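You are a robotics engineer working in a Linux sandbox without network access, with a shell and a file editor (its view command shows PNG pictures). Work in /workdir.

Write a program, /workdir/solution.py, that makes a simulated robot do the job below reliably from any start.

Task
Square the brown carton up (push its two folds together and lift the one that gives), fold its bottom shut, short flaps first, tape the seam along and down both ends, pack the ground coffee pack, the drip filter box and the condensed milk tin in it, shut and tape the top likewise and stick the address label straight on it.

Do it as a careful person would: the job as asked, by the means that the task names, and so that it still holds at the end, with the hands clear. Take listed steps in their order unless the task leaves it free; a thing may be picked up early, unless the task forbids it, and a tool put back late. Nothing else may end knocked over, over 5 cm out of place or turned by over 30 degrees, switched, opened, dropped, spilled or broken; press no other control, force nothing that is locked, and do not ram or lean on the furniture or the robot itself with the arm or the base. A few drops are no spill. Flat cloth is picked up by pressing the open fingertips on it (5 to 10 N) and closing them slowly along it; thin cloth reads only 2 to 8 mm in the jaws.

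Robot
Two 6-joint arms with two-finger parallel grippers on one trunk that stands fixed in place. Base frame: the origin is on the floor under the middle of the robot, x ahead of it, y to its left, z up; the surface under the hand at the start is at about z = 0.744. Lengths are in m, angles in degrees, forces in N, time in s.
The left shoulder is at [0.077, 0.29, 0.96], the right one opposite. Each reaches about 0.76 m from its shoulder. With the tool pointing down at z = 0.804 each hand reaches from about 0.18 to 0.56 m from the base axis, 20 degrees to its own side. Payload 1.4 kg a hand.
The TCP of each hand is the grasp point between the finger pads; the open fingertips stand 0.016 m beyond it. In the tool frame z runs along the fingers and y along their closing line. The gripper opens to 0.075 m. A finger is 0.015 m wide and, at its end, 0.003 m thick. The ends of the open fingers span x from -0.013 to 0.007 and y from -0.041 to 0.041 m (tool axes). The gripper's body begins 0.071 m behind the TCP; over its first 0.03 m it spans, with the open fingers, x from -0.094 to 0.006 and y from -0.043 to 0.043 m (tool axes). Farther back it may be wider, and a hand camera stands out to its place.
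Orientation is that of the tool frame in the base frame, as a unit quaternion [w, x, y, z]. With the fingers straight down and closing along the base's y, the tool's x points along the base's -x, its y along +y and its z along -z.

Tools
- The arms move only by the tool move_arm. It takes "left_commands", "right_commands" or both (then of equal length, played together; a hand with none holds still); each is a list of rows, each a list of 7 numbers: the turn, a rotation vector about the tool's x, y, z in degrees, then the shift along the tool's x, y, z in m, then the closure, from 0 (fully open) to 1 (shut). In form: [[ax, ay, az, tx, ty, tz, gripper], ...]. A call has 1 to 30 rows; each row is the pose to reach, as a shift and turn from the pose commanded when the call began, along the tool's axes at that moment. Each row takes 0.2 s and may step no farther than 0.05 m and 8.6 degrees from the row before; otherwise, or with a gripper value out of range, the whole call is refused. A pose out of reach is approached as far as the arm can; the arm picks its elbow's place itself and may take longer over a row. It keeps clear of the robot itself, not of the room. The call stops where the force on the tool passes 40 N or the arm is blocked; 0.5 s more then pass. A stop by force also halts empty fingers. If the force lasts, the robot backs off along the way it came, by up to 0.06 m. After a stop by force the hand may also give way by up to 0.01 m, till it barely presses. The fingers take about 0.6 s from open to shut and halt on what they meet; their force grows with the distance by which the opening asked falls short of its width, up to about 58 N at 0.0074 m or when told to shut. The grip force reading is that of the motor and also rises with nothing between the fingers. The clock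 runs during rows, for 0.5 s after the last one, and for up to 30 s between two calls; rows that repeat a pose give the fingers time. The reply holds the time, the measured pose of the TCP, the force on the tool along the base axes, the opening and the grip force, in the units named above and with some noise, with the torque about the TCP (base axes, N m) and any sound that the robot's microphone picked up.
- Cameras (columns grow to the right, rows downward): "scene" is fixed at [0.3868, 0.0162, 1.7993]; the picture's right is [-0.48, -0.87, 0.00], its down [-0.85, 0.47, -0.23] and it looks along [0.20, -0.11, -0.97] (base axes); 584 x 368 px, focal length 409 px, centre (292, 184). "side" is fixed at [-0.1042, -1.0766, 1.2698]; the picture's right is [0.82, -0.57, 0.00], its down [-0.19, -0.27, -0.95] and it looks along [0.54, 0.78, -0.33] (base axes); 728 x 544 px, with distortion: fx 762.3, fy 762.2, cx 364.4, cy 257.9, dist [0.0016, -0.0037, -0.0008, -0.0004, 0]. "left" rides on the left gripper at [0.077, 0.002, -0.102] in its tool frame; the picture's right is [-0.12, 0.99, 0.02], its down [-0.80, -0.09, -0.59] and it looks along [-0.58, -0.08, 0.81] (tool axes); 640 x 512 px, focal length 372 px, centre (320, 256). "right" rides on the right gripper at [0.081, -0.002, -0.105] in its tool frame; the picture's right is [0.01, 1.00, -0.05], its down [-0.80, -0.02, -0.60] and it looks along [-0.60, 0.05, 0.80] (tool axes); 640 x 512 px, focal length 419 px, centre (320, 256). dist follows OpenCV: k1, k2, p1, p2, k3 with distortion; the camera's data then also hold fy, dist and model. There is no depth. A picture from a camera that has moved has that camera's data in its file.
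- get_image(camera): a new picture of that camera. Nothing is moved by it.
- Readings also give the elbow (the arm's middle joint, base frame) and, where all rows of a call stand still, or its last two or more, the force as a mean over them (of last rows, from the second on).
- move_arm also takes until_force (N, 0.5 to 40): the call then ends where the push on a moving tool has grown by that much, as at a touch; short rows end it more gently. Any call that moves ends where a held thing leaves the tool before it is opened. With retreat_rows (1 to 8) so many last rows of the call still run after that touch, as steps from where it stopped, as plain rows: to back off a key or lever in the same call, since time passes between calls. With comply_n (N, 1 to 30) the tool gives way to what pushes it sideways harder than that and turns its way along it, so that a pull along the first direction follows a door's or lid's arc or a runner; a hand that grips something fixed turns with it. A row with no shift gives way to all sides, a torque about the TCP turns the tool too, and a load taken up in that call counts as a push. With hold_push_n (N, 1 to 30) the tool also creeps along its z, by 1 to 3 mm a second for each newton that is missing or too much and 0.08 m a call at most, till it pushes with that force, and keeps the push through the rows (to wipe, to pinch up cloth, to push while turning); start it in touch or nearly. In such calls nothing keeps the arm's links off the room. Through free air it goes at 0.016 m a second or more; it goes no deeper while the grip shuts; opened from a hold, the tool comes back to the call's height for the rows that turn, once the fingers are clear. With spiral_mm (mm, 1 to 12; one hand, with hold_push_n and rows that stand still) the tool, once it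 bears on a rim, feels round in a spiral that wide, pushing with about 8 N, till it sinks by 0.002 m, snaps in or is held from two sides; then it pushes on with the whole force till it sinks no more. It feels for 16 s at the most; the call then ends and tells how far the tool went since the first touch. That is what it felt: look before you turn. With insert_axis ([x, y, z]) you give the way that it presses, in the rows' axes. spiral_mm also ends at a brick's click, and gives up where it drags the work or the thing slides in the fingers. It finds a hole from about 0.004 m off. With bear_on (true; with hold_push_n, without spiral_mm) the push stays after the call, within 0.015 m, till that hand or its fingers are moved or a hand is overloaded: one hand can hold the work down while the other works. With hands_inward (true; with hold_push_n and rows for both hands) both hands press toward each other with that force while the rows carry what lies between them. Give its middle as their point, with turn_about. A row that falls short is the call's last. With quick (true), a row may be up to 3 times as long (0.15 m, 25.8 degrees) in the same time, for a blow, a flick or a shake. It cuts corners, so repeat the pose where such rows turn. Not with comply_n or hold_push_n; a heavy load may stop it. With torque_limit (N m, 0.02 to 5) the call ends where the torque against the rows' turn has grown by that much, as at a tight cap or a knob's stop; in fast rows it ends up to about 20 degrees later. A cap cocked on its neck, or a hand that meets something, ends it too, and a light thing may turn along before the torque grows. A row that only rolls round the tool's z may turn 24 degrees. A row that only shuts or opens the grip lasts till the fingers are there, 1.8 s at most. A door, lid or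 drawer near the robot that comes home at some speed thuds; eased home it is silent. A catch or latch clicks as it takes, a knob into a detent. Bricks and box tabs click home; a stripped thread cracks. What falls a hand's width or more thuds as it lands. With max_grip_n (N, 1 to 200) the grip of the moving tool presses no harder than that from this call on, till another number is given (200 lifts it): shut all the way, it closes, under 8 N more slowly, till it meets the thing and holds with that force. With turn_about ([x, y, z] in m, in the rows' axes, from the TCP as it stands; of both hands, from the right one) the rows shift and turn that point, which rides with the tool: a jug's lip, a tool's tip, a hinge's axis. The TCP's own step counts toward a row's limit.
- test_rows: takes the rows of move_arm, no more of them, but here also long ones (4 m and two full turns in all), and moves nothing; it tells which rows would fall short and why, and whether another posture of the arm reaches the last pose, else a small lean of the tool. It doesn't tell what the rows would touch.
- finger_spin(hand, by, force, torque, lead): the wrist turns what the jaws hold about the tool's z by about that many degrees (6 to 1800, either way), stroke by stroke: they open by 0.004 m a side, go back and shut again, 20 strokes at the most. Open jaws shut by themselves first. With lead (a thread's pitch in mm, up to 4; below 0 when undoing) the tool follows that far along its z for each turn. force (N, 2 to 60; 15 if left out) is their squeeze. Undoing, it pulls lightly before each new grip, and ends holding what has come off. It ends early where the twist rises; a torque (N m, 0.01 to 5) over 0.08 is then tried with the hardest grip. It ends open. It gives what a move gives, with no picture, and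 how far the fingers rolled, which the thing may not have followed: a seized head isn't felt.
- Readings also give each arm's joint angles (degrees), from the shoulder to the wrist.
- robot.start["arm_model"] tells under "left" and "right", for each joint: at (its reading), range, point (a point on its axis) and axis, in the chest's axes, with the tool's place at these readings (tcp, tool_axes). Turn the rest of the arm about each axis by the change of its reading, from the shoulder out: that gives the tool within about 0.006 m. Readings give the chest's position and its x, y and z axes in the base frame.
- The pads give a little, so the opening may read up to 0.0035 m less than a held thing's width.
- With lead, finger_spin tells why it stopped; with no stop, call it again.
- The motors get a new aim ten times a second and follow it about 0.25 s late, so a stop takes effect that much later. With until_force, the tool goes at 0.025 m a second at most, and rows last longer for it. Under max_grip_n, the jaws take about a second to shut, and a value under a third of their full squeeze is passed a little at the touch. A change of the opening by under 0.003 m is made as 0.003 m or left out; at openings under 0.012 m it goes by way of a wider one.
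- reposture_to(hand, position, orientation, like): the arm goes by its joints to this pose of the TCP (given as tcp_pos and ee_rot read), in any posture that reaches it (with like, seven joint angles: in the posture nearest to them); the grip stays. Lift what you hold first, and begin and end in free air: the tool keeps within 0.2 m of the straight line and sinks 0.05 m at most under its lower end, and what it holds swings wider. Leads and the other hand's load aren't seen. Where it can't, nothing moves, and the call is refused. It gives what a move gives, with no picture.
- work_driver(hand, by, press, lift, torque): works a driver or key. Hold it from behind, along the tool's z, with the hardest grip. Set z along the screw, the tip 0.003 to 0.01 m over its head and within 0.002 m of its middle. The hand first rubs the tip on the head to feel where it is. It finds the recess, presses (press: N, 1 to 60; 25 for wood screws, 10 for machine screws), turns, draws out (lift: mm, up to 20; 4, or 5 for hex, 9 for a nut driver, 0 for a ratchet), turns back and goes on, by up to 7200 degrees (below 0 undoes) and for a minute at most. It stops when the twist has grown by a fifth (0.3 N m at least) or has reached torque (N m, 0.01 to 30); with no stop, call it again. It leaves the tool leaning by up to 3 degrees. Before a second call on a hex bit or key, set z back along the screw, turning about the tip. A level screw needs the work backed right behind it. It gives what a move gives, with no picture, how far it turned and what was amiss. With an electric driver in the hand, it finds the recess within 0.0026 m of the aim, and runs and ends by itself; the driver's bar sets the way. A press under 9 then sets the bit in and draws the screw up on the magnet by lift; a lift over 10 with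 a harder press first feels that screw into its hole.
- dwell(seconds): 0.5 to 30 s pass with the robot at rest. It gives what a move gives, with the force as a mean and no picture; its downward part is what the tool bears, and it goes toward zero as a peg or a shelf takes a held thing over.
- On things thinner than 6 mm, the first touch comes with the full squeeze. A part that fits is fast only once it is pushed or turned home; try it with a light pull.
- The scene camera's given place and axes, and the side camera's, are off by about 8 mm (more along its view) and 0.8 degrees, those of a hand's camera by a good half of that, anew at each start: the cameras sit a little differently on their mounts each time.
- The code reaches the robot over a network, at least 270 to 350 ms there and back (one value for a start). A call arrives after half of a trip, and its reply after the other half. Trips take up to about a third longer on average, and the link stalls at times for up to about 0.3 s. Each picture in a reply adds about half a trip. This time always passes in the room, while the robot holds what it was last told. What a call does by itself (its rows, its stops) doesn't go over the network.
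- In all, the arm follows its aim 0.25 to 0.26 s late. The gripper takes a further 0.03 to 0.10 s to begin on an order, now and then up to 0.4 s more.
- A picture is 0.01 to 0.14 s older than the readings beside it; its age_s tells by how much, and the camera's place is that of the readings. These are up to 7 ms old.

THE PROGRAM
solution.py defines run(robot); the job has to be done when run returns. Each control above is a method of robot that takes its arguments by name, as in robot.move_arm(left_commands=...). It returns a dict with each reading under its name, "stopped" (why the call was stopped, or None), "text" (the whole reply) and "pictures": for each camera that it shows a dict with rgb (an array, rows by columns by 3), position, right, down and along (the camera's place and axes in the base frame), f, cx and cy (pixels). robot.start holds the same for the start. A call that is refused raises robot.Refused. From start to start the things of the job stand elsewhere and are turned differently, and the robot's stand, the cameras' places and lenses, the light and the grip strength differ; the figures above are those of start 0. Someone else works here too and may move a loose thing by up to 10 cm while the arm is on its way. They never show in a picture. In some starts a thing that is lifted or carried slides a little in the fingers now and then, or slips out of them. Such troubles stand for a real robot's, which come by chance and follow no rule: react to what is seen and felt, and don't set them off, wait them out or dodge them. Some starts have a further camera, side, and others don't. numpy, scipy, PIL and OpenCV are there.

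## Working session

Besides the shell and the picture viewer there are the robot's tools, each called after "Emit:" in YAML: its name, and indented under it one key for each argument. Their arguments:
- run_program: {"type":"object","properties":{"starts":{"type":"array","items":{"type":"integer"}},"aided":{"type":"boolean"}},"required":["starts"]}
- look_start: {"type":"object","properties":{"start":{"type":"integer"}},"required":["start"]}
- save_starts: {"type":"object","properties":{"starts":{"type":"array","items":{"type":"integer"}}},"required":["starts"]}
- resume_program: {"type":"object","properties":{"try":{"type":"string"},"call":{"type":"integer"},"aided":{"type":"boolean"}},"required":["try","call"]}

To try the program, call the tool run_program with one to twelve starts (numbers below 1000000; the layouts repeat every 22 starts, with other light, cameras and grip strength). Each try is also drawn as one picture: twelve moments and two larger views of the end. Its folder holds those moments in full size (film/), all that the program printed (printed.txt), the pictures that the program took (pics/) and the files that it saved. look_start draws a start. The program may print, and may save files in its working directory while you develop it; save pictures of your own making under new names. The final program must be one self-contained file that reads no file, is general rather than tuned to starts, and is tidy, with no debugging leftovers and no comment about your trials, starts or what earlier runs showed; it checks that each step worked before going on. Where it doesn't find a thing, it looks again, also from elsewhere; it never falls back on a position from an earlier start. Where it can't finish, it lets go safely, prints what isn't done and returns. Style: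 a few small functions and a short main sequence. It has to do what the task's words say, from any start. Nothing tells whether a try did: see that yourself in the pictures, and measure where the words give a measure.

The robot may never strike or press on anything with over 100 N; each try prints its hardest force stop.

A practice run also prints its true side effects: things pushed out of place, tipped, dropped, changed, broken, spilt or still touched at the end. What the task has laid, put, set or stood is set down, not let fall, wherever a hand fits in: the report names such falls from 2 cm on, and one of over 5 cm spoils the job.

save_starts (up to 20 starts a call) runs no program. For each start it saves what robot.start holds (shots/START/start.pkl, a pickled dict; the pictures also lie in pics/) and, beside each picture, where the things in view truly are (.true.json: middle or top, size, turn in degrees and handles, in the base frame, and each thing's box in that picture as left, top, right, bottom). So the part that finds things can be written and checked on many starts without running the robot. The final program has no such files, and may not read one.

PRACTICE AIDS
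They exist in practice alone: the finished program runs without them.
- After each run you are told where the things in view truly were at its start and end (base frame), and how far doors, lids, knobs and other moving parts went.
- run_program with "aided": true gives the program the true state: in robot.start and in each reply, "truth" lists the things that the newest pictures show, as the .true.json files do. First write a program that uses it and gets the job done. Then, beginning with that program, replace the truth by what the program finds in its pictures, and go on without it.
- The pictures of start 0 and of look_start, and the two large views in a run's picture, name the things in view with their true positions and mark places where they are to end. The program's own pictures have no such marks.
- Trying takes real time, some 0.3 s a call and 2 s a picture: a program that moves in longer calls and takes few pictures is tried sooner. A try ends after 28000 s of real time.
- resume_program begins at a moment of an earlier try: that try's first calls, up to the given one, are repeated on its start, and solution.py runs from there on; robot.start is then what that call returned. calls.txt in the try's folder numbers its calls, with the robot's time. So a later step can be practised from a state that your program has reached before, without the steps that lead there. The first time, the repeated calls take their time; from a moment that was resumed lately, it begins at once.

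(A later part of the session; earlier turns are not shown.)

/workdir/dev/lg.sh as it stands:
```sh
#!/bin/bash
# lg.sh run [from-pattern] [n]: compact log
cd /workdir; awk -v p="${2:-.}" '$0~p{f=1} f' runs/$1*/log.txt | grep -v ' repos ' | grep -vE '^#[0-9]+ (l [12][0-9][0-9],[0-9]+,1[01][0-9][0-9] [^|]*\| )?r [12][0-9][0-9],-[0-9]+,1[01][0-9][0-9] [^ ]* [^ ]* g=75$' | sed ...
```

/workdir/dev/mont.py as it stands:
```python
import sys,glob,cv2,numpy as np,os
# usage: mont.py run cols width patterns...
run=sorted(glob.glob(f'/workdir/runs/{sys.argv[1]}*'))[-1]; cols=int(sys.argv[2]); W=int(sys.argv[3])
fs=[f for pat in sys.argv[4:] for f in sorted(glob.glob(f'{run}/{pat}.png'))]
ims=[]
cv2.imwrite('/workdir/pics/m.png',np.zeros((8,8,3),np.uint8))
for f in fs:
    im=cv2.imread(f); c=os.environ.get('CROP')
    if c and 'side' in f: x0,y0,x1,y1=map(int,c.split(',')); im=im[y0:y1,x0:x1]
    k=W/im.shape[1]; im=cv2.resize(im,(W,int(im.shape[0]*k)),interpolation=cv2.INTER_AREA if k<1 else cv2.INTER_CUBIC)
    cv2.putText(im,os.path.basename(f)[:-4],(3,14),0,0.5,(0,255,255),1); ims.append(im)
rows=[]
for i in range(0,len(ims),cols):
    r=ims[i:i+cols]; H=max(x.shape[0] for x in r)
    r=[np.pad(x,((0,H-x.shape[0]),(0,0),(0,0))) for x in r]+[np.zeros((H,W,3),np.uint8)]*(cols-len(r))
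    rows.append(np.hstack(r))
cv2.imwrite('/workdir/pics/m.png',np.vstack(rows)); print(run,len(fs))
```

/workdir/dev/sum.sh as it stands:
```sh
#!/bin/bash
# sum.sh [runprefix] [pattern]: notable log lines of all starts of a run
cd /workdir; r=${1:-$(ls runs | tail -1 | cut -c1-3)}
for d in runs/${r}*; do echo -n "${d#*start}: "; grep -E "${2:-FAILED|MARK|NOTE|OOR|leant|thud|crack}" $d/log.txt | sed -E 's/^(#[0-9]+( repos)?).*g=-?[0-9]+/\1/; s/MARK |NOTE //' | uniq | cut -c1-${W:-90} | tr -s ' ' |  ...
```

Emit:
run_program:
  starts: [0,1,3,4,5,8,11,12]
  aided: true

```text
start 0: the program ran to its end; ended at 1065 s after 510 calls; force stops 0; side effects: parcel back bottom is still touched; parcel front bottom is still touched; picture: runs/072_start0/film.png
truly, at the start (base frame, m): brown carton middle [0.49, -0.149, 0.745], turned -63.0 degrees; ground coffee pack middle [0.527, 0.162, 0.765], turned -74.0 degrees; brown carton inside top [0.451, -0.17, 0.822], turned -63.0 degrees; drip filter box middle [0.418, 0.088, 0.777], turned 64.0 degrees; condensed milk tin middle [0.551, 0.265, 0.771], turned 113.0 degrees; address label middle [0.696, -0.044, 0.819], turned -95.0 degrees; brown carton left bottom flap middle [0.399, -0.157, 0.752], turned to 0.0 degrees (shut 90.0, open 0.0); brown carton front bottom flap middle [0.411, -0.19, 0.745], turned to 0.0 degrees (shut 90.0, open 0.0); brown carton left wall middle [0.474, -0.118, 0.752], turned to 2.0 degrees (shut 90.0, open 0.0); brown carton back bottom flap middle [0.479, -0.323, 0.754], turned to 0.0 degrees (shut 90.0, open 0.0); brown carton left top flap middle [0.55, -0.08, 0.752], turned to 0.0 degrees (shut 90.0, open 0.0); brown carton front top flap middle [0.569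, -0.109, 0.745], turned to 0.0 degrees (shut 90.0, open 0.0); brown carton right bottom flap middle [0.499, -0.353, 0.748], turned to -0.0 degrees (shut 90.0, open 0.0); brown carton back wall middle [0.559, -0.283, 0.754], turned to 178.0 degrees (shut 90.0, open 0.0); brown carton right wall middle [0.575, -0.314, 0.748], turned to 2.0 degrees (shut 90.0, open 0.0); brown carton back top flap middle [0.638, -0.242, 0.754], turned to 0.0 degrees (shut 90.0, open 0.0)
truly, at the end (base frame, m): brown carton middle [0.259, 0.27, 0.798], turned -6.0 degrees; ground coffee pack middle [0.283, 0.21, 0.717], turned -92.0 degrees; drip filter box middle [0.264, 0.238, 0.768], turned -6.0 degrees; address label middle [0.696, -0.044, 0.819], turned -95.0 degrees; brown carton left wall middle [0.197, 0.2, 0.896], turned to 90.2 degrees (shut 90.0, open 0.0); brown carton left top flap middle [0.258, 0.198, 0.89], turned to 87.0 degrees (shut 90.0, open 0.0); brown carton back top flap middle [0.319, 0.145, 0.845], turned to 48.2 degrees (shut 90.0, open 0.0); brown carton back wall middle [0.254, 0.117, 0.805], turned to 89.8 degrees (shut 90.0, open 0.0); brown carton front top flap middle [0.334, 0.267, 0.845], turned to 5.2 degrees (shut 90.0, open 0.0); brown carton back bottom flap middle [0.212, 0.155, 0.776], turned to 89.9 degrees (shut 90.0, open 0.0); brown carton right top flap middle [0.338, 0.19, 0.766], turned to 86.6 degrees (shut 90.0, open 0.0); brown carton right wall middle [0.317, 0.187, 0.707], turned to 90.2 degrees (shut 90.0, open 0.0)
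truly, parts that move: brown carton left bottom flap turns from 90 (shut) to 0 (open) degrees: 0 at the start, 0 to 90.2 on the way, 89.7 at the end; brown carton front bottom flap turns from 90 (shut) to 0 (open) degrees: 0 at the start, -0.5 to 90.3 on the way, 90 at the end; brown carton left wall turns from 90 (shut) to 0 (open) degrees: 2 at the start, 2 to 135 on the way, 90.2 at the end; brown carton back bottom flap turns from 90 (shut) to 0 (open) degrees: 0 at the start, -13.2 to 90.3 on the way, 89.9 at the end; brown carton left top flap turns from 90 (shut) to 0 (open) degrees: 0 at the start, 0 to 90 on the way, 87 at the end; brown carton front top flap turns from 90 (shut) to 0 (open) degrees: 0 at the start, -25.6 to 79 on the way, 5.2 at the end; brown carton right bottom flap turns from 90 (shut) to 0 (open) degrees: -0 at the start, -0 to 90 on the way, 89.7 at the end; brown carton back wall turns from 90 (shut) to 0 (open) degrees: 178 at the start, 45 to 178 on the way, 89.8 at the end
FAILED the carton does not look as it should

start 1: the program ran to its end; ended at 1359 s after 636 calls; force stops 0; side effects: none; picture: runs/072_start1/film.png
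truly, at the start (base frame, m): brown carton middle [0.448, -0.153, 0.743], turned -87.0 degrees; ground coffee pack middle [0.428, 0.091, 0.762], turned 97.0 degrees; brown carton inside top [0.403, -0.155, 0.82], turned -87.0 degrees; drip filter box middle [0.544, 0.176, 0.775], turned -92.0 degrees; condensed milk tin middle [0.505, 0.03, 0.768], turned -46.0 degrees; address label middle [0.682, 0.113, 0.816], turned -126.0 degrees; brown carton front bottom flap middle [0.359, -0.157, 0.743], turned to 0.0 degrees (shut 90.0, open 0.0); brown carton left bottom flap middle [0.361, -0.122, 0.749], turned to 0.0 degrees (shut 90.0, open 0.0); brown carton back bottom flap middle [0.366, -0.307, 0.752], turned to 0.0 degrees (shut 90.0, open 0.0); brown carton left wall middle [0.446, -0.118, 0.749], turned to 2.0 degrees (shut 90.0, open 0.0); brown carton back wall middle [0.455, -0.303, 0.752], turned to 178.0 degrees (shut 90.0, open 0.0); brown carton right bottom flap middle [0.371, -0.342, 0.745], turned to -0.0 degrees (shut 90.0, open 0.0); brown carton right wall middle [0.456, -0.338, 0.745], turned to 2.0 degrees (shut 90.0, open 0.0); brown carton left top flap middle [0.531, -0.114, 0.749], turned to 0.0 degrees (shut 90.0, open 0.0); brown carton front top flap middle [0.537, -0.149, 0.743], turned to 0.0 degrees (shut 90.0, open 0.0); brown carton back top flap middle [0.543, -0.299, 0.752], turned to 0.0 degrees (shut 90.0, open 0.0)
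truly, at the end (base frame, m): brown carton middle [0.494, -0.198, 0.794], turned -53.0 degrees; address label middle [0.461, -0.223, 0.846], turned -143.0 degrees; brown carton back top flap middle [0.403, -0.269, 0.844], turned to 90.1 degrees (shut 90.0, open 0.0); brown carton back wall middle [0.373, -0.292, 0.793], turned to 90.5 degrees (shut 90.0, open 0.0); brown carton left top flap middle [0.389, -0.186, 0.84], turned to 89.8 degrees (shut 90.0, open 0.0); brown carton right top flap middle [0.478, -0.304, 0.84], turned to 89.8 degrees (shut 90.0, open 0.0); brown carton front top flap middle [0.464, -0.221, 0.844], turned to 89.9 degrees (shut 90.0, open 0.0); brown carton left wall middle [0.365, -0.156, 0.794], turned to 89.5 degrees (shut 90.0, open 0.0); brown carton back bottom flap middle [0.403, -0.269, 0.743], turned to 90.0 degrees (shut 90.0, open 0.0); brown carton right wall middle [0.501, -0.334, 0.794], turned to 89.5 degrees (shut 90.0, open 0.0)
truly, parts that move: brown carton front bottom flap turns from 90 (shut) to 0 (open) degrees: 0 at the start, -0.7 to 90.3 on the way, 90 at the end; brown carton left bottom flap turns from 90 (shut) to 0 (open) degrees: 0 at the start, -0.1 to 93.7 on the way, 89.7 at the end; brown carton back bottom flap turns from 90 (shut) to 0 (open) degrees: 0 at the start, -12.3 to 90.2 on the way, 90 at the end; brown carton left wall turns from 90 (shut) to 0 (open) degrees: 2 at the start, 2 to 135 on the way, 89.5 at the end; brown carton back wall turns from 90 (shut) to 0 (open) degrees: 178 at the start, 45 to 178 on the way, 90.5 at the end; brown carton right bottom flap turns from 90 (shut) to 0 (open) degrees: -0 at the start, -0 to 90 on the way, 89.7 at the end; brown carton right wall turns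 from 90 (shut) to 0 (open) degrees: 2 at the start, 2 to 135 on the way, 89.5 at the end; brown carton left top flap turns from 90 (shut) to 0 (open) degrees: 0 at the start, -1.1 to 92.9 on the way, 89.8 at the end

start 3: the program ran to its end; ended at 141 s after 88 calls; force stops 0; side effects: none; picture: runs/072_start3/film.png
truly, at the start (base frame, m): brown carton middle [0.365, -0.091, 0.751], turned -83.0 degrees; ground coffee pack middle [0.311, 0.262, 0.77], turned -73.0 degrees; brown carton inside top [0.32, -0.096, 0.827], turned -83.0 degrees; drip filter box middle [0.309, 0.133, 0.784], turned -24.0 degrees; condensed milk tin middle [0.382, 0.287, 0.777], turned -39.0 degrees; address label middle [0.615, 0.224, 0.824], turned -56.0 degrees; brown carton left bottom flap middle [0.276, -0.066, 0.757], turned to 0.0 degrees (shut 90.0, open 0.0); brown carton front bottom flap middle [0.276, -0.102, 0.751], turned to 0.0 degrees (shut 90.0, open 0.0); brown carton left wall middle [0.36, -0.056, 0.757], turned to 2.0 degrees (shut 90.0, open 0.0); brown carton left top flap middle [0.445, -0.046, 0.757], turned to 0.0 degrees (shut 90.0, open 0.0); brown carton back bottom flap middle [0.295, -0.251, 0.76], turned to 0.0 degrees (shut 90.0, open 0.0); brown carton front top flap middle [0.453, -0.08, 0.751], turned to 0.0 degrees (shut 90.0, open 0.0); brown carton back wall middle [0.383, -0.24, 0.76], turned to 178.0 degrees (shut 90.0, open 0.0); brown carton right bottom flap middle [0.303, -0.285, 0.753], turned to -0.0 degrees (shut 90.0, open 0.0); brown carton right wall middle [0.387, -0.275, 0.753], turned to 2.0 degrees (shut 90.0, open 0.0); brown carton back top flap middle [0.471, -0.229, 0.76], turned to 0.0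 degrees (shut 90.0, open 0.0)
truly, at the end (base frame, m): brown carton middle [0.365, -0.091, 0.751], turned -83.0 degrees; ground coffee pack middle [0.311, 0.262, 0.77], turned -73.0 degrees; brown carton inside top [0.32, -0.096, 0.827], turned -83.0 degrees; drip filter box middle [0.309, 0.133, 0.784], turned -24.0 degrees; condensed milk tin middle [0.382, 0.287, 0.777], turned -39.0 degrees; address label middle [0.615, 0.224, 0.824], turned -56.0 degrees; brown carton back bottom flap middle [0.295, -0.251, 0.76], turned to 0.0 degrees (shut 90.0, open 0.0); brown carton right bottom flap middle [0.303, -0.285, 0.753], turned to -0.0 degrees (shut 90.0, open 0.0); brown carton back wall middle [0.383, -0.24, 0.76], turned to 178.0 degrees (shut 90.0, open 0.0); brown carton front bottom flap middle [0.276, -0.102, 0.751], turned to 0.0 degrees (shut 90.0, open 0.0); brown carton right wall middle [0.387, -0.275, 0.753], turned to 2.0 degrees (shut 90.0, open 0.0); brown carton left bottom flap middle [0.276, -0.066, 0.757], turned to 0.0 degrees (shut 90.0, open 0.0); brown carton left wall middle [0.36, -0.056, 0.757], turned to 2.0 degrees (shut 90.0, open 0.0); brown carton back top flap middle [0.471, -0.229, 0.76], turned to 0.0 degrees (shut 90.0, open 0.0); brown carton right top flap middle [0.471, -0.264, 0.753], turned to -0.0 degrees (shut 90.0, open 0.0); brown carton front top flap middle [0.453, -0.08, 0.751], turned to 0.0 degrees (shut 90.0, open 0.0)
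truly, parts that move: brown carton left bottom flap turns from 90 (shut) to 0 (open) degrees: 0 at the start, 0 to 0 on the way, 0 at the end; brown carton front bottom flap turns from 90 (shut) to 0 (open) degrees: 0 at the start, 0 to 0 on the way, 0 at the end; brown carton left wall turns from 90 (shut) to 0 (open) degrees: 2 at the start, 2 to 2 on the way, 2 at the end; brown carton left top flap turns from 90 (shut) to 0 (open) degrees: 0 at the start, 0 to 0 on the way, 0 at the end; brown carton back bottom flap turns from 90 (shut) to 0 (open) degrees: 0 at the start, 0 to 0 on the way, 0 at the end; brown carton front top flap turns from 90 (shut) to 0 (open) degrees: 0 at the start, 0 to 0 on the way, 0 at the end; brown carton back wall turns from 90 (shut) to 0 (open) degrees: 178 at the start, 178 to 178 on the way, 178 at the end; brown carton right bottom flap turns from 90 (shut) to 0 (open) degrees: -0 at the start, -0 to -0 on the way, -0 at the end
FAILED the condensed milk tin was not found

start 4: the program ran to its end; ended at 1243 s after 592 calls; force stops 0; side effects: none; picture: runs/072_start4/film.png
truly, at the start (base frame, m): brown carton middle [0.413, -0.104, 0.744], turned -91.0 degrees; ground coffee pack middle [0.312, 0.159, 0.762], turned -53.0 degrees; brown carton inside top [0.368, -0.103, 0.821], turned -91.0 degrees; drip filter box middle [0.447, 0.067, 0.775], turned 153.0 degrees; condensed milk tin middle [0.527, 0.267, 0.773], turned 47.0 degrees; address label middle [0.578, 0.123, 0.817], turned -92.0 degrees; brown carton front bottom flap middle [0.324, -0.103, 0.744], turned to 0.0 degrees (shut 90.0, open 0.0); brown carton left bottom flap middle [0.328, -0.067, 0.75], turned to 0.0 degrees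 (shut 90.0, open 0.0); brown carton back bottom flap middle [0.321, -0.252, 0.753], turned to 0.0 degrees (shut 90.0, open 0.0); brown carton left wall middle [0.413, -0.069, 0.75], turned to 2.0 degrees (shut 90.0, open 0.0); brown carton back wall middle [0.41, -0.254, 0.753], turned to 178.0 degrees (shut 90.0, open 0.0); brown carton right bottom flap middle [0.325, -0.288, 0.747], turned to -0.0 degrees (shut 90.0, open 0.0); brown carton right wall middle [0.41, -0.289, 0.747], turned to 2.0 degrees (shut 90.0, open 0.0); brown carton left top flap middle [0.498, -0.07, 0.75], turned to 0.0 degrees (shut 90.0, open 0.0); brown carton front top flap middle [0.501, -0.105, 0.744], turned to 0.0 degrees (shut 90.0, open 0.0); brown carton back top flap middle [0.499, -0.255, 0.753], turned to 0.0 degrees (shut 90.0, open 0.0)
truly, at the end (base frame, m): brown carton middle [0.498, -0.197, 0.795], turned -52.0 degrees; address label middle [0.463, -0.217, 0.847], turned -143.0 degrees; brown carton back top flap middle [0.407, -0.268, 0.845], turned to 90.2 degrees (shut 90.0, open 0.0); brown carton left top flap middle [0.393, -0.186, 0.841], turned to 89.9 degrees (shut 90.0, open 0.0); brown carton back wall middle [0.377, -0.292, 0.795], turned to 90.4 degrees (shut 90.0, open 0.0); brown carton left wall middle [0.369, -0.156, 0.795], turned to 89.6 degrees (shut 90.0, open 0.0); brown carton front top flap middle [0.468, -0.221, 0.845], turned to 90.3 degrees (shut 90.0, open 0.0); brown carton right top flap middle [0.482, -0.303, 0.841], turned to 89.9 degrees (shut 90.0, open 0.0); brown carton back bottom flap middle [0.407, -0.268, 0.744], turned to 90.0 degrees (shut 90.0, open 0.0); brown carton right wall middle [0.506, -0.333, 0.795], turned to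 89.6 degrees (shut 90.0, open 0.0)
truly, parts that move: brown carton front bottom flap turns from 90 (shut) to 0 (open) degrees: 0 at the start, -0.6 to 90.3 on the way, 90 at the end; brown carton left bottom flap turns from 90 (shut) to 0 (open) degrees: 0 at the start, 0 to 92.7 on the way, 89.7 at the end; brown carton back bottom flap turns from 90 (shut) to 0 (open) degrees: 0 at the start, -11.8 to 90.3 on the way, 90 at the end; brown carton left wall turns from 90 (shut) to 0 (open) degrees: 2 at the start, 2 to 135 on the way, 89.6 at the end; brown carton back wall turns from 90 (shut) to 0 (open) degrees: 178 at the start, 45 to 178 on the way, 90.4 at the end; brown carton right bottom flap turns from 90 (shut) to 0 (open) degrees: -0 at the start, -0 to 90 on the way, 89.7 at the end; brown carton right wall turns from 90 (shut) to 0 (open) degrees: 2 at the start, 2 to 135 on the way, 89.6 at the end; brown carton left top flap turns from 90 (shut) to 0 (open) degrees: 0 at the start, 0 to 92.3 on the way, 89.9 at the end
FAILED the carton does not look as it should

start 5: the program ran to its end; ended at 470 s after 234 calls; force stops 0; side effects: none; picture: runs/072_start5/film.png
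truly, at the start (base frame, m): ground coffee pack middle [0.433, -0.04, 0.77], turned -178.0 degrees; brown carton inside top [0.392, -0.244, 0.826], turned -117.0 degrees; drip filter box middle [0.602, 0.035, 0.783], turned 174.0 degrees; condensed milk tin middle [0.497, 0.081, 0.775], turned -158.0 degrees; address label middle [0.707, -0.139, 0.823], turned -133.0 degrees; brown carton left bottom flap middle [0.372, -0.194, 0.756], turned to 0.0 degrees (shut 90.0, open 0.0); brown carton front bottom flap middle [0.352, -0.224, 0.75], turned to 0.0 degrees (shut 90.0, open 0.0); brown carton back bottom flap middle [0.284, -0.357, 0.759], turned to 0.0 degrees (shut 90.0, open 0.0); brown carton left wall middle [0.448, -0.233, 0.756], turned to 2.0 degrees (shut 90.0, open 0.0); brown carton right bottom flap middle [0.272, -0.39, 0.752], turned to -0.0 degrees (shut 90.0, open 0.0); brown carton back wall middle [0.364, -0.398, 0.759], turned to 178.0 degrees (shut 90.0, open 0.0); brown carton left top flap middle [0.523, -0.271, 0.756], turned to 0.0 degrees (shut 90.0, open 0.0); brown carton front top flap middle [0.511, -0.304, 0.75], turned to 0.0 degrees (shut 90.0, open 0.0); brown carton back top flap middle [0.443, -0.438, 0.759], turned to 0.0 degrees (shut 90.0, open 0.0); red tape gun middle [0.196, -0.513, 0.777], turned -16.0 degrees; brown carton right top flap middle [0.423, -0.468, 0.752], turned to -0.0 degrees (shut 90.0, open 0.0)
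truly, at the end (base frame, m): brown carton middle [0.387, -0.261, 0.874], turned -73.0 degrees; ground coffee pack middle [0.585, 0.142, 0.77], turned -160.0 degrees; brown carton inside top [0.46, -0.238, 0.919], turned -73.0 degrees; drip filter box middle [0.605, 0.043, 0.783], turned 168.0 degrees; condensed milk tin middle [0.497, 0.081, 0.775], turned -158.0 degrees; address label middle [0.707, -0.139, 0.823], turned -133.0 degrees; brown carton front bottom flap middle [0.386, -0.261, 0.963], turned to -0.3 degrees (shut 90.0, open 0.0); brown carton left bottom flap middle [0.431, -0.148, 0.958], turned to 15.3 degrees (shut 90.0, open 0.0); brown carton back bottom flap middle [0.538, -0.229, 0.963], turned to -1.4 degrees (shut 90.0, open 0.0); brown carton right bottom flap middle [0.49, -0.329, 0.951], turned to 38.7 degrees (shut 90.0, open 0.0); brown carton left wall middle [0.429, -0.138, 0.874], turned to 84.3 degrees (shut 90.0, open 0.0); brown carton back wall middle [0.537, -0.23, 0.874], turned to 95.7 degrees (shut 90.0, open 0.0); brown carton right wall middle [0.495, -0.352, 0.874], turned to 84.3 degrees (shut 90.0, open 0.0); brown carton front top flap middle [0.387, -0.261, 0.785], turned to 0.2 degrees (shut 90.0, open 0.0); brown carton left top flap middle [0.429, -0.139, 0.789], turned to 1.2 degrees (shut 90.0, open 0.0); brown carton back top flap middle [0.536, -0.23, 0.785], turned to 1.2 degrees (shut 90.0, open 0.0)
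truly, parts that move: brown carton left bottom flap turns from 90 (shut) to 0 (open) degrees: 0 at the start, -0.1 to 30.9 on the way, 15.3 at the end; brown carton front bottom flap turns from 90 (shut) to 0 (open) degrees: 0 at the start, -1.5 to 0.2 on the way, -0.3 at the end; brown carton back bottom flap turns from 90 (shut) to 0 (open) degrees: 0 at the start, -12.3 to 0 on the way, -1.4 at the end; brown carton left wall turns from 90 (shut) to 0 (open) degrees: 2 at the start, 2 to 135 on the way, 84.3 at the end; brown carton right bottom flap turns from 90 (shut) to 0 (open) degrees: -0 at the start, -0 to 87.6 on the way, 38.7 at the end; brown carton back wall turns from 90 (shut) to 0 (open) degrees: 178 at the start, 45 to 178 on the way, 95.7 at the end; brown carton left top flap turns from 90 (shut) to 0 (open) degrees: 0 at the start, 0 to 1.3 on the way, 1.2 at the end; brown carton front top flap turns from 90 (shut) to 0 (open) degrees: 0 at the start, -0.7 to 1.4 on the way, 0.2 at the end
FAILED the fingers missed the flap

start 8: the program ran to its end; ended at 1245 s after 604 calls; force stops 0; side effects: none; picture: runs/072_start8/film.png
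truly, at the start (base frame, m): brown carton middle [0.494, -0.217, 0.743], turned -44.0 degrees; ground coffee pack middle [0.449, 0.185, 0.764], turned 105.0 degrees; brown carton inside top [0.463, -0.249, 0.819], turned -44.0 degrees; drip filter box middle [0.461, 0.002, 0.776], turned 32.0 degrees; condensed milk tin middle [0.573, 0.234, 0.772], turned 58.0 degrees; address label middle [0.608, 0.057, 0.816], turned -123.0 degrees; brown carton left bottom flap middle [0.41, -0.254, 0.749], turned to 0.0 degrees (shut 90.0, open 0.0); brown carton front bottom flap middle [0.433, -0.281, 0.743], turned to 0.0 degrees (shut 90.0, open 0.0); brown carton left wall middle [0.469, -0.193, 0.749], turned to 2.0 degrees (shut 90.0, open 0.0); brown carton left top flap middle [0.528, -0.132, 0.749], turned to 0.0 degrees (shut 90.0, open 0.0); brown carton front top flap middle [0.556, -0.153, 0.743], turned to 0.0 degrees (shut 90.0, open 0.0); brown carton back bottom flap middle [0.541, -0.385, 0.752], turned to 0.0 degrees (shut 90.0, open 0.0); brown carton back wall middle [0.602, -0.321, 0.752], turned to 178.0 degrees (shut 90.0, open 0.0); brown carton right bottom flap middle [0.569, -0.407, 0.745], turned to -0.0 degrees (shut 90.0, open 0.0); brown carton right wall middle [0.628, -0.346, 0.745], turned to 2.0 degrees (shut 90.0, open 0.0); brown carton back top flap middle [0.664, -0.257, 0.752], turned to 0.0 degrees (shut 90.0, open 0.0)
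truly, at the end (base frame, m): brown carton middle [0.504, -0.208, 0.795], turned -55.0 degrees; address label middle [0.464, -0.232, 0.847], turned -145.0 degrees; brown carton back top flap middle [0.409, -0.275, 0.844], turned to 90.2 degrees (shut 90.0, open 0.0); brown carton back wall middle [0.378, -0.296, 0.793], turned to 90.4 degrees (shut 90.0, open 0.0); brown carton left top flap middle [0.399, -0.192, 0.841], turned to 90.0 degrees (shut 90.0, open 0.0); brown carton right top flap middle [0.482, -0.313, 0.841], turned to 90.0 degrees (shut 90.0, open 0.0); brown carton front top flap middle [0.472, -0.23, 0.845], turned to 90.3 degrees (shut 90.0, open 0.0); brown carton left wall middle [0.377, -0.16, 0.794], turned to 89.6 degrees (shut 90.0, open 0.0); brown carton back bottom flap middle [0.41, -0.274, 0.743], turned to 89.3 degrees (shut 90.0, open 0.0); brown carton right wall middle [0.505, -0.344, 0.794], turned to 89.6 degrees (shut 90.0, open 0.0)
truly, parts that move: brown carton left bottom flap turns from 90 (shut) to 0 (open) degrees: 0 at the start, 0 to 93 on the way, 89.7 at the end; brown carton front bottom flap turns from 90 (shut) to 0 (open) degrees: 0 at the start, -0.6 to 90.3 on the way, 89.5 at the end; brown carton left wall turns from 90 (shut) to 0 (open) degrees: 2 at the start, 2 to 135 on the way, 89.6 at the end; brown carton left top flap turns from 90 (shut) to 0 (open) degrees: 0 at the start, 0 to 95.8 on the way, 90 at the end; brown carton front top flap turns from 90 (shut) to 0 (open) degrees: 0 at the start, -12.6 to 90.3 on the way, 90.3 at the end; brown carton back bottom flap turns from 90 (shut) to 0 (open) degrees: 0 at the start, -12.9 to 89.3 on the way, 89.3 at the end; brown carton back wall turns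 from 90 (shut) to 0 (open) degrees: 178 at the start, 45 to 178 on the way, 90.4 at the end; brown carton right bottom flap turns from 90 (shut) to 0 (open) degrees: -0 at the start, -0 to 90.6 on the way, 89.6 at the end

start 11: the program ran to its end; ended at 320 s after 166 calls; force stops 0; side effects: none; picture: runs/072_start11/film.png
truly, at the start (base frame, m): brown carton middle [0.456, -0.176, 0.734], turned -5.0 degrees; ground coffee pack middle [0.495, 0.18, 0.755], turned 177.0 degrees; brown carton inside top [0.452, -0.221, 0.811], turned -5.0 degrees; drip filter box middle [0.476, 0.062, 0.769], turned -18.0 degrees; condensed milk tin middle [0.458, 0.314, 0.76], turned -136.0 degrees; address label middle [0.68, 0.145, 0.808], turned -82.0 degrees; brown carton left wall middle [0.421, -0.173, 0.741], turned to 2.0 degrees (shut 90.0, open 0.0); brown carton left bottom flap middle [0.414, -0.258, 0.741], turned to 0.0 degrees (shut 90.0, open 0.0); brown carton front bottom flap middle [0.449, -0.265, 0.734], turned to 0.0 degrees (shut 90.0, open 0.0); brown carton left top flap middle [0.428, -0.089, 0.741], turned to 0.0 degrees (shut 90.0, open 0.0); brown carton front top flap middle [0.464, -0.088, 0.734], turned to 0.0 degrees (shut 90.0, open 0.0); brown carton back wall middle [0.606, -0.189, 0.743], turned to 178.0 degrees (shut 90.0, open 0.0); brown carton back bottom flap middle [0.598, -0.278, 0.743], turned to 0.0 degrees (shut 90.0, open 0.0); brown carton back top flap middle [0.613, -0.1, 0.743], turned to 0.0 degrees (shut 90.0, open 0.0); brown carton right bottom flap middle [0.633, -0.277, 0.737], turned to -0.0 degrees (shut 90.0, open 0.0); red tape gun middle [0.515, -0.49, 0.761], turned -43.0 degrees
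truly, at the end (base frame, m): brown carton middle [0.456, -0.176, 0.734], turned -5.0 degrees; ground coffee pack middle [0.495, 0.18, 0.755], turned 177.0 degrees; brown carton inside top [0.452, -0.221, 0.811], turned -5.0 degrees; drip filter box middle [0.56, 0.27, 0.769], turned -179.0 degrees; condensed milk tin middle [0.458, 0.314, 0.76], turned -136.0 degrees; address label middle [0.68, 0.145, 0.808], turned -82.0 degrees; brown carton back wall middle [0.606, -0.189, 0.743], turned to 178.0 degrees (shut 90.0, open 0.0); brown carton left wall middle [0.421, -0.173, 0.741], turned to 2.0 degrees (shut 90.0, open 0.0); brown carton left top flap middle [0.428, -0.089, 0.741], turned to 0.0 degrees (shut 90.0, open 0.0); brown carton back bottom flap middle [0.598, -0.278, 0.743], turned to 0.0 degrees (shut 90.0, open 0.0); brown carton back top flap middle [0.613, -0.1, 0.743], turned to 0.0 degrees (shut 90.0, open 0.0); brown carton right bottom flap middle [0.633, -0.277, 0.737], turned to -0.0 degrees (shut 90.0, open 0.0); brown carton left bottom flap middle [0.414, -0.258, 0.741], turned to 0.0 degrees (shut 90.0, open 0.0); leaflet middle [0.813, -0.307, 0.865], turned -99.0 degrees; brown carton front top flap middle [0.464, -0.088, 0.734], turned to 0.0 degrees (shut 90.0, open 0.0); brown carton front bottom flap middle [0.449, -0.265, 0.734], turned to 0.0 degrees (shut 90.0, open 0.0)
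truly, parts that move: brown carton left wall turns from 90 (shut) to 0 (open) degrees: 2 at the start, 2 to 2 on the way, 2 at the end; brown carton left bottom flap turns from 90 (shut) to 0 (open) degrees: 0 at the start, 0 to 0 on the way, 0 at the end; brown carton front bottom flap turns from 90 (shut) to 0 (open) degrees: 0 at the start, 0 to 0 on the way, 0 at the end; brown carton left top flap turns from 90 (shut) to 0 (open) degrees: 0 at the start, 0 to 0 on the way, 0 at the end; brown carton front top flap turns from 90 (shut) to 0 (open) degrees: 0 at the start, 0 to 0 on the way, 0 at the end; brown carton back wall turns from 90 (shut) to 0 (open) degrees: 178 at the start, 178 to 178 on the way, 178 at the end; brown carton back bottom flap turns from 90 (shut) to 0 (open) degrees: 0 at the start, 0 to 0 on the way, 0 at the end; brown carton back top flap turns from 90 (shut) to 0 (open) degrees: 0 at the start, 0 to 0 on the way, 0 at the end
FAILED a pose was out of reach

start 12: the program ran to its end; ended at 337 s after 188 calls; force stops 0; side effects: none; picture: runs/072_start12/film.png
truly, at the start (base frame, m): ground coffee pack middle [0.596, 0.089, 0.759], turned 24.0 degrees; brown carton inside top [0.437, -0.129, 0.816], turned -129.0 degrees; drip filter box middle [0.512, 0.005, 0.77], turned -18.0 degrees; condensed milk tin middle [0.431, 0.05, 0.768], turned -125.0 degrees; address label middle [0.653, -0.032, 0.812], turned -117.0 degrees; brown carton back bottom flap middle [0.308, -0.218, 0.748], turned to 0.0 degrees (shut 90.0, open 0.0); brown carton back wall middle [0.377, -0.274, 0.748], turned to 178.0 degrees (shut 90.0, open 0.0); brown carton right bottom flap middle [0.289, -0.247, 0.741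], turned to -0.0 degrees (shut 90.0, open 0.0); brown carton front bottom flap middle [0.403, -0.101, 0.739], turned to 0.0 degrees (shut 90.0, open 0.0); brown carton left bottom flap middle [0.428, -0.077, 0.745], turned to 0.0 degrees (shut 90.0, open 0.0); brown carton left wall middle [0.494, -0.13, 0.745], turned to 2.0 degrees (shut 90.0, open 0.0); brown carton back top flap middle [0.446, -0.33, 0.748], turned to 0.0 degrees (shut 90.0, open 0.0); brown carton right top flap middle [0.42, -0.355, 0.741], turned to -0.0 degrees (shut 90.0, open 0.0); brown carton front top flap middle [0.54, -0.214, 0.739], turned to 0.0 degrees (shut 90.0, open 0.0); brown carton left top flap middle [0.559, -0.184, 0.745], turned to 0.0 degrees (shut 90.0, open 0.0); red tape gun middle [0.214, -0.468, 0.766], turned 16.0 degrees
truly, at the end (base frame, m): brown carton middle [0.471, -0.158, 0.739], turned -129.0 degrees; ground coffee pack middle [0.584, 0.201, 0.759], turned 41.0 degrees; brown carton inside top [0.437, -0.129, 0.816], turned -129.0 degrees; drip filter box middle [0.512, 0.005, 0.77], turned -18.0 degrees; condensed milk tin middle [0.431, 0.05, 0.768], turned -125.0 degrees; address label middle [0.653, -0.032, 0.812], turned -117.0 degrees; brown carton back bottom flap middle [0.308, -0.218, 0.748], turned to 0.0 degrees (shut 90.0, open 0.0); brown carton right bottom flap middle [0.289, -0.247, 0.741], turned to -0.0 degrees (shut 90.0, open 0.0); brown carton back wall middle [0.377, -0.274, 0.748], turned to 178.0 degrees (shut 90.0, open 0.0); brown carton front bottom flap middle [0.403, -0.101, 0.739], turned to 0.0 degrees (shut 90.0, open 0.0); brown carton left bottom flap middle [0.428, -0.077, 0.745], turned to 0.0 degrees (shut 90.0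, open 0.0); brown carton back top flap middle [0.446, -0.33, 0.748], turned to 0.0 degrees (shut 90.0, open 0.0); brown carton right top flap middle [0.42, -0.355, 0.741], turned to -0.0 degrees (shut 90.0, open 0.0); brown carton left wall middle [0.494, -0.13, 0.745], turned to 2.0 degrees (shut 90.0, open 0.0); red tape gun middle [0.168, -0.522, 0.766], turned 25.0 degrees
truly, parts that move: brown carton back bottom flap turns from 90 (shut) to 0 (open) degrees: 0 at the start, 0 to 0 on the way, 0 at the end; brown carton back wall turns from 90 (shut) to 0 (open) degrees: 178 at the start, 178 to 178 on the way, 178 at the end; brown carton right bottom flap turns from 90 (shut) to 0 (open) degrees: -0 at the start, -0 to -0 on the way, -0 at the end; brown carton front bottom flap turns from 90 (shut) to 0 (open) degrees: 0 at the start, 0 to 0 on the way, 0 at the end; brown carton left bottom flap turns from 90 (shut) to 0 (open) degrees: 0 at the start, 0 to 0 on the way, 0 at the end; brown carton left wall turns from 90 (shut) to 0 (open) degrees: 2 at the start, 2 to 2 on the way, 2 at the end; brown carton back top flap turns from 90 (shut) to 0 (open) degrees: 0 at the start, 0 to 0 on the way, 0 at the end; brown carton right top flap turns from 90 (shut) to 0 (open) degrees: -0 at the start, -0 to -0 on the way, -0 at the end
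FAILED it has been moved
```

```bash
cd /workdir; dev/sum.sh 072
```

```text
0: cal 49;seen 77;cleared 97;room 120; span 0.347;tube 147; raising 0.759;inverted 162;shut_bottom 212;bottom 254;lying 272; raising 1;upright 287;coffee 328;drip 372;tin 414;shut_top 462;#495 the left upper arm leant on something, up to 11 N;#496 repos the left upper arm leant on something, up to 9 N;#497 the left upper arm leant on something, up to 5 N;#498 the left upper arm leant on something, up to 5 N;#499 the left upper arm leant on something, up to 6 N;#500 the left upper arm leant on something, up to 6 N;#501 the left upper arm leant on something, up to 6 N;#502 the left upper arm leant on something, up to 6 N;#503 the left upper arm leant on something, up to 9 N heard: thud; STOPPED shut_and_tape the carton does not look as it should;FAILED the carton does not look as it should;end 510;
1: cal 48;seen 76;cleared 133;room 146; span 0.367; span 0.352;tube 191; raising 0.371;inverted 206; STOPPED shut_and_tape the fingers missed the flap;shut_bottom 286;bottom 329;lying 347; raising 1;upright 362;coffee 404;drip 446;tin 486;shut_top 536;top 578; label grip -1 0.6;label 614;way 618;home 636;end 636;
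11: cal 49;seen 77;cleared 117;#122 right OOR: row 15 (row 15: the arm would meet the other arm; short by 0.017 m and 0.0; STOPPED drag_flat a pose was out of reach;#129 right OOR: row 15 (row 15: the arm would meet the other arm; short by 0.01 m and 0.0 ; STOPPED drag_flat a pose was out of reach;#136 right OOR: row 15 (row 15: the arm would meet the other arm; short by 0.015 m and 0.0; STOPPED drag_flat a pose was out of reach;#143 right OOR: row 15 (row 15: the arm would meet the other arm; short by 0.017 m and 0.0; STOPPED drag_flat a pose was out of reach;#150 right OOR: row 15 (row 15: the arm would meet the other arm; short by 0.019 m and 0.0; STOPPED drag_flat a pose was out of reach;#157 right OOR: row 15 (row 15: the arm would meet the other arm; short by 0.019 m and 0.0; STOPPED drag_flat a pose was out of reach;#164 right OOR: row 15 (row 15: the arm would meet the other arm; short by 0.011 m and 0.0; STOPPED drag_flat a pose was out of reach;FAILED a pose was out of reach;end 166;
12: cal 48;seen 76; STOPPED clear_away it has been moved;FAILED it has been moved;end 188;
3: cal 48;FAILED the condensed milk tin was not found;end 88;
4: cal 48;seen 76;cleared 114;#123 right OOR: row 11 (row 11: the arm would meet the robot's body; short by 0.005 m and ; STOPPED drag_flat a pose was out of reach;#124 right OOR: row 4 (row 4: the arm would meet the robot's body; short by 0.021 m and 1.;#126 right OOR: row 4 (row 4: the arm would meet the robot's body; short by 0.024 m and 2.;#128 right OOR: row 13 (row 13: joint 4 at its end (1 is at the shoulder); short by 0.01 m; STOPPED drag_flat a pose was out of reach;#138 right OOR: row 6 (row 6: the arm would meet the robot's body; short by 0.005 m and 0.; STOPPED drag_flat a pose was out of reach;#139 right OOR: row 4 (row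 4: the arm would meet the robot's body; short by 0.021 m and 1.;#141 right OOR: row 4 (row 4: the arm would meet the robot's body; short by 0.024 m and 1.;#143 right OOR: row 13 (row 13: joint 4 at its end (1 is at the shoulder); short by 0.004 ; STOPPED drag_flat a pose was out of reach;#153 right OOR: row 6 (row 6: the arm would meet the robot's body; short by 0.007 m and 1.; STOPPED drag_flat a pose was out of reach;#154 right OOR: row 4 (row 4: the arm would meet the robot's body; short by 0.018 m and 1.;#156 right OOR: row 4 (row 4: the arm would meet the robot's body; short by 0.023 m and 1.;room 161; span 0.351;tube 189; raising 0.092;inverted 204; STOPPED shut_and_tape the fingers missed the flap;shut_bottom 259;bottom 304;lying 321; raising 1;upright 336;coffee 358;drip 400;tin 440;shut_top 490;top 536; label grip -1 0.6; STOPPED stick_label the carton does not look as it should;FAILED the carton does not look as it should;end 592;
5: cal 48;seen 76;cleared 117;room 131; span 0.351;tube 159; raising 0.319;inverted 174; STOPPED shut_and_tape the fingers missed the flap;FAILED the fingers missed the flap;end 234;
8: cal 49;seen 77;cleared 117;room 131; span 0.369; span 0.353;tube 178; raising 0.219; STOPPED stand_up the carton does not look as it should;inverted 201;shut_bottom 250;bottom 296;lying 312; raising 1;upright 327;coffee 367;drip 408;tin 450;shut_top 498;top 542; label grip -1 0.6;label 579;way 583;home 604;end 604;
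```

```bash
cd /workdir; dev/lg.sh 072_start0 'MARK shut_top' 42 | cut -c1-170; ls runs/072_start0 | grep -E '^(4[6-9]|50).*png' | tr '\n' ' '; python3 dev/mont.py 072_start0 3 600 '46*_h_*' '4*_j_*' '4*_l_*' '4*_n_*' '4*_o_*' '50*_p_scene*'
```

```text
MARK shut_top 462
  SEEN red ta 561,-550 32  q=0.83 err 3,3/2
  SEEN carton 419,-248 -58 -1 q=0.94 err -2,1,2/0 [478,-211,796 yaw -58 tilt 90] btf=90 ftf=76 ltf=90 rtf=90
#469 r 504,-605,869 d=-2,1,0/0 F=-1,2,1 g=75
#471 r 505,-606,808 d=-1,-1,0/1 F=0,0,2 g=75
  CLOSE -1,-6 1 q=0.67
#473 r 518,-600,769 d=0,-2,2/0 F=-3,3,2 g=75
#474 r 519,-600,768 d=1,-2,1/0 F=3,-6,3 g=22
#475 r 521,-600,937 d=3,-2,4/1 F=1,0,-6 g=22
#476 l 412,-202,856 d=45,-34,37/15 F=3,0,15 g=75
#477 r 520,-402,1114 d=0,-1,6/1 F=4,-3,-1 g=22
#478 r 490,-358,979 d=-4,1,-1/1 F=0,-1,-2 g=22
#480 r 470,-325,1062 d=4,-4,7/3 F=4,-3,-2 g=22 rip, snap, rip
#481 r 457,-313,1063 d=24,-32,21/16 F=8,-9,-5 g=22
   j [474,-212,796 yaw -59 tilt 90] btf=90 ftf=68 ltf=90 rtf=90
      roller 106,-15,16 axis -5,-57,2 lean 18 gun err 2,-13,-1
#483 l 433,-150,883 d=-6,3,1/5 F=-8,3,2 g=2 snap
#484 l 428,-158,860 d=-3,-28,55/13 F=4,-11,27 g=4
#485 r 333,-117,1022 d=6,-8,11/6 F=3,-1,-4 g=22
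#486 r 292,-50,1001 d=2,-13,5/7 F=0,-6,-3 g=22
   l [322,-134,743 yaw -107 tilt 25] btf=70 ftf=45 ltf=88 rtf=88
      roller -98,-11,7 axis -1,-57,2 lean 52 gun err -1,0,-4
#488 r 287,-50,974 d=2,-7,9/5 F=2,0,1 g=22
#489 r 287,-65,947 d=3,-21,25/15 F=0,1,14 g=22
   n [322,-133,743 yaw -107 tilt 26] btf=60 ftf=44 ltf=88 rtf=88
      roller -43,-48,19 axis -8,-56,4 lean 75 gun err 2,-3,1
#491 r 309,-81,966 d=9,-27,18/15 F=2,-2,2 g=22
#492 r 295,-45,1108 d=1,-1,6/1 F=0,0,-7 g=22
   o [309,-119,735 yaw -108 tilt 28] btf=50 ftf=38 ltf=87 rtf=87
      roller -182,4,66 axis 0,-57,-1 lean 25 gun err -6,-2,-6
#494 l 479,-127,897 d=-3,-1,5/2 F=-5,1,3 g=3
#495 l 249,303,1132 d=18,3,9/5 F=6,0,5 g=2 the left upper arm leant on something, up to 11 N
#497 r 522,-405,1114 d=2,-3,5/2 F=-4,2,-7 g=22 the left upper arm leant on something, up to 5 N
#498 r 522,-403,1115 d=1,-1,6/2 F=-5,3,-8 g=22 the left upper arm leant on something, up to 5 N
#499 r 510,-596,941 d=2,-1,8/2 F=-6,6,-5 g=22 the left upper arm leant on something, up to 6 N
#500 r 513,-596,803 d=5,-1,10/1 F=-1,0,-1 g=22 the left upper arm leant on something, up to 6 N
#501 r 522,-595,786 d=15,0,18/5 F=-3,0,2 g=22 the left upper arm leant on something, up to 6 N
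#502 r 494,-606,923 d=1,-2,-6/1 F=1,0,-2 g=75 the left upper arm leant on something, up to 6 N
#503 l 219,135,1110 d=0,-1,-2/1 F=-1,1,-3 g=75 | r 221,-277,1075 d=-1,-2,0/0 F=1,0,3 g=75 the left upper arm leant on something, up to 9 N thud
  SEEN carton -296,210 -50 0 q=0.00 err -371,-419,-3/-44 [259,270,798 yaw -6 tilt 87] btf=48 ftf=5 ltf=87 rtf=87
  NOTE STOPPED shut_and_tape the carton does not look as it should
  SEEN carton -29,107 2 0 q=0.00 err -295,-78,-3/8 [259,270,798 yaw -6 tilt 87] btf=48 ftf=5 ltf=87 rtf=87
462_h_side.png 464_p_scene.png 465_p_right.png 467_p_scene.png 468_p_right.png 472_p_right.png 482_j_side.png 487_l_side.png 490_n_side.png 493_o_side.png 504_p_scene.png 505_p_left.png 506_p_right.png 508_p_scene.png 509_p_left.png /workdir/runs/072_start0 7
```

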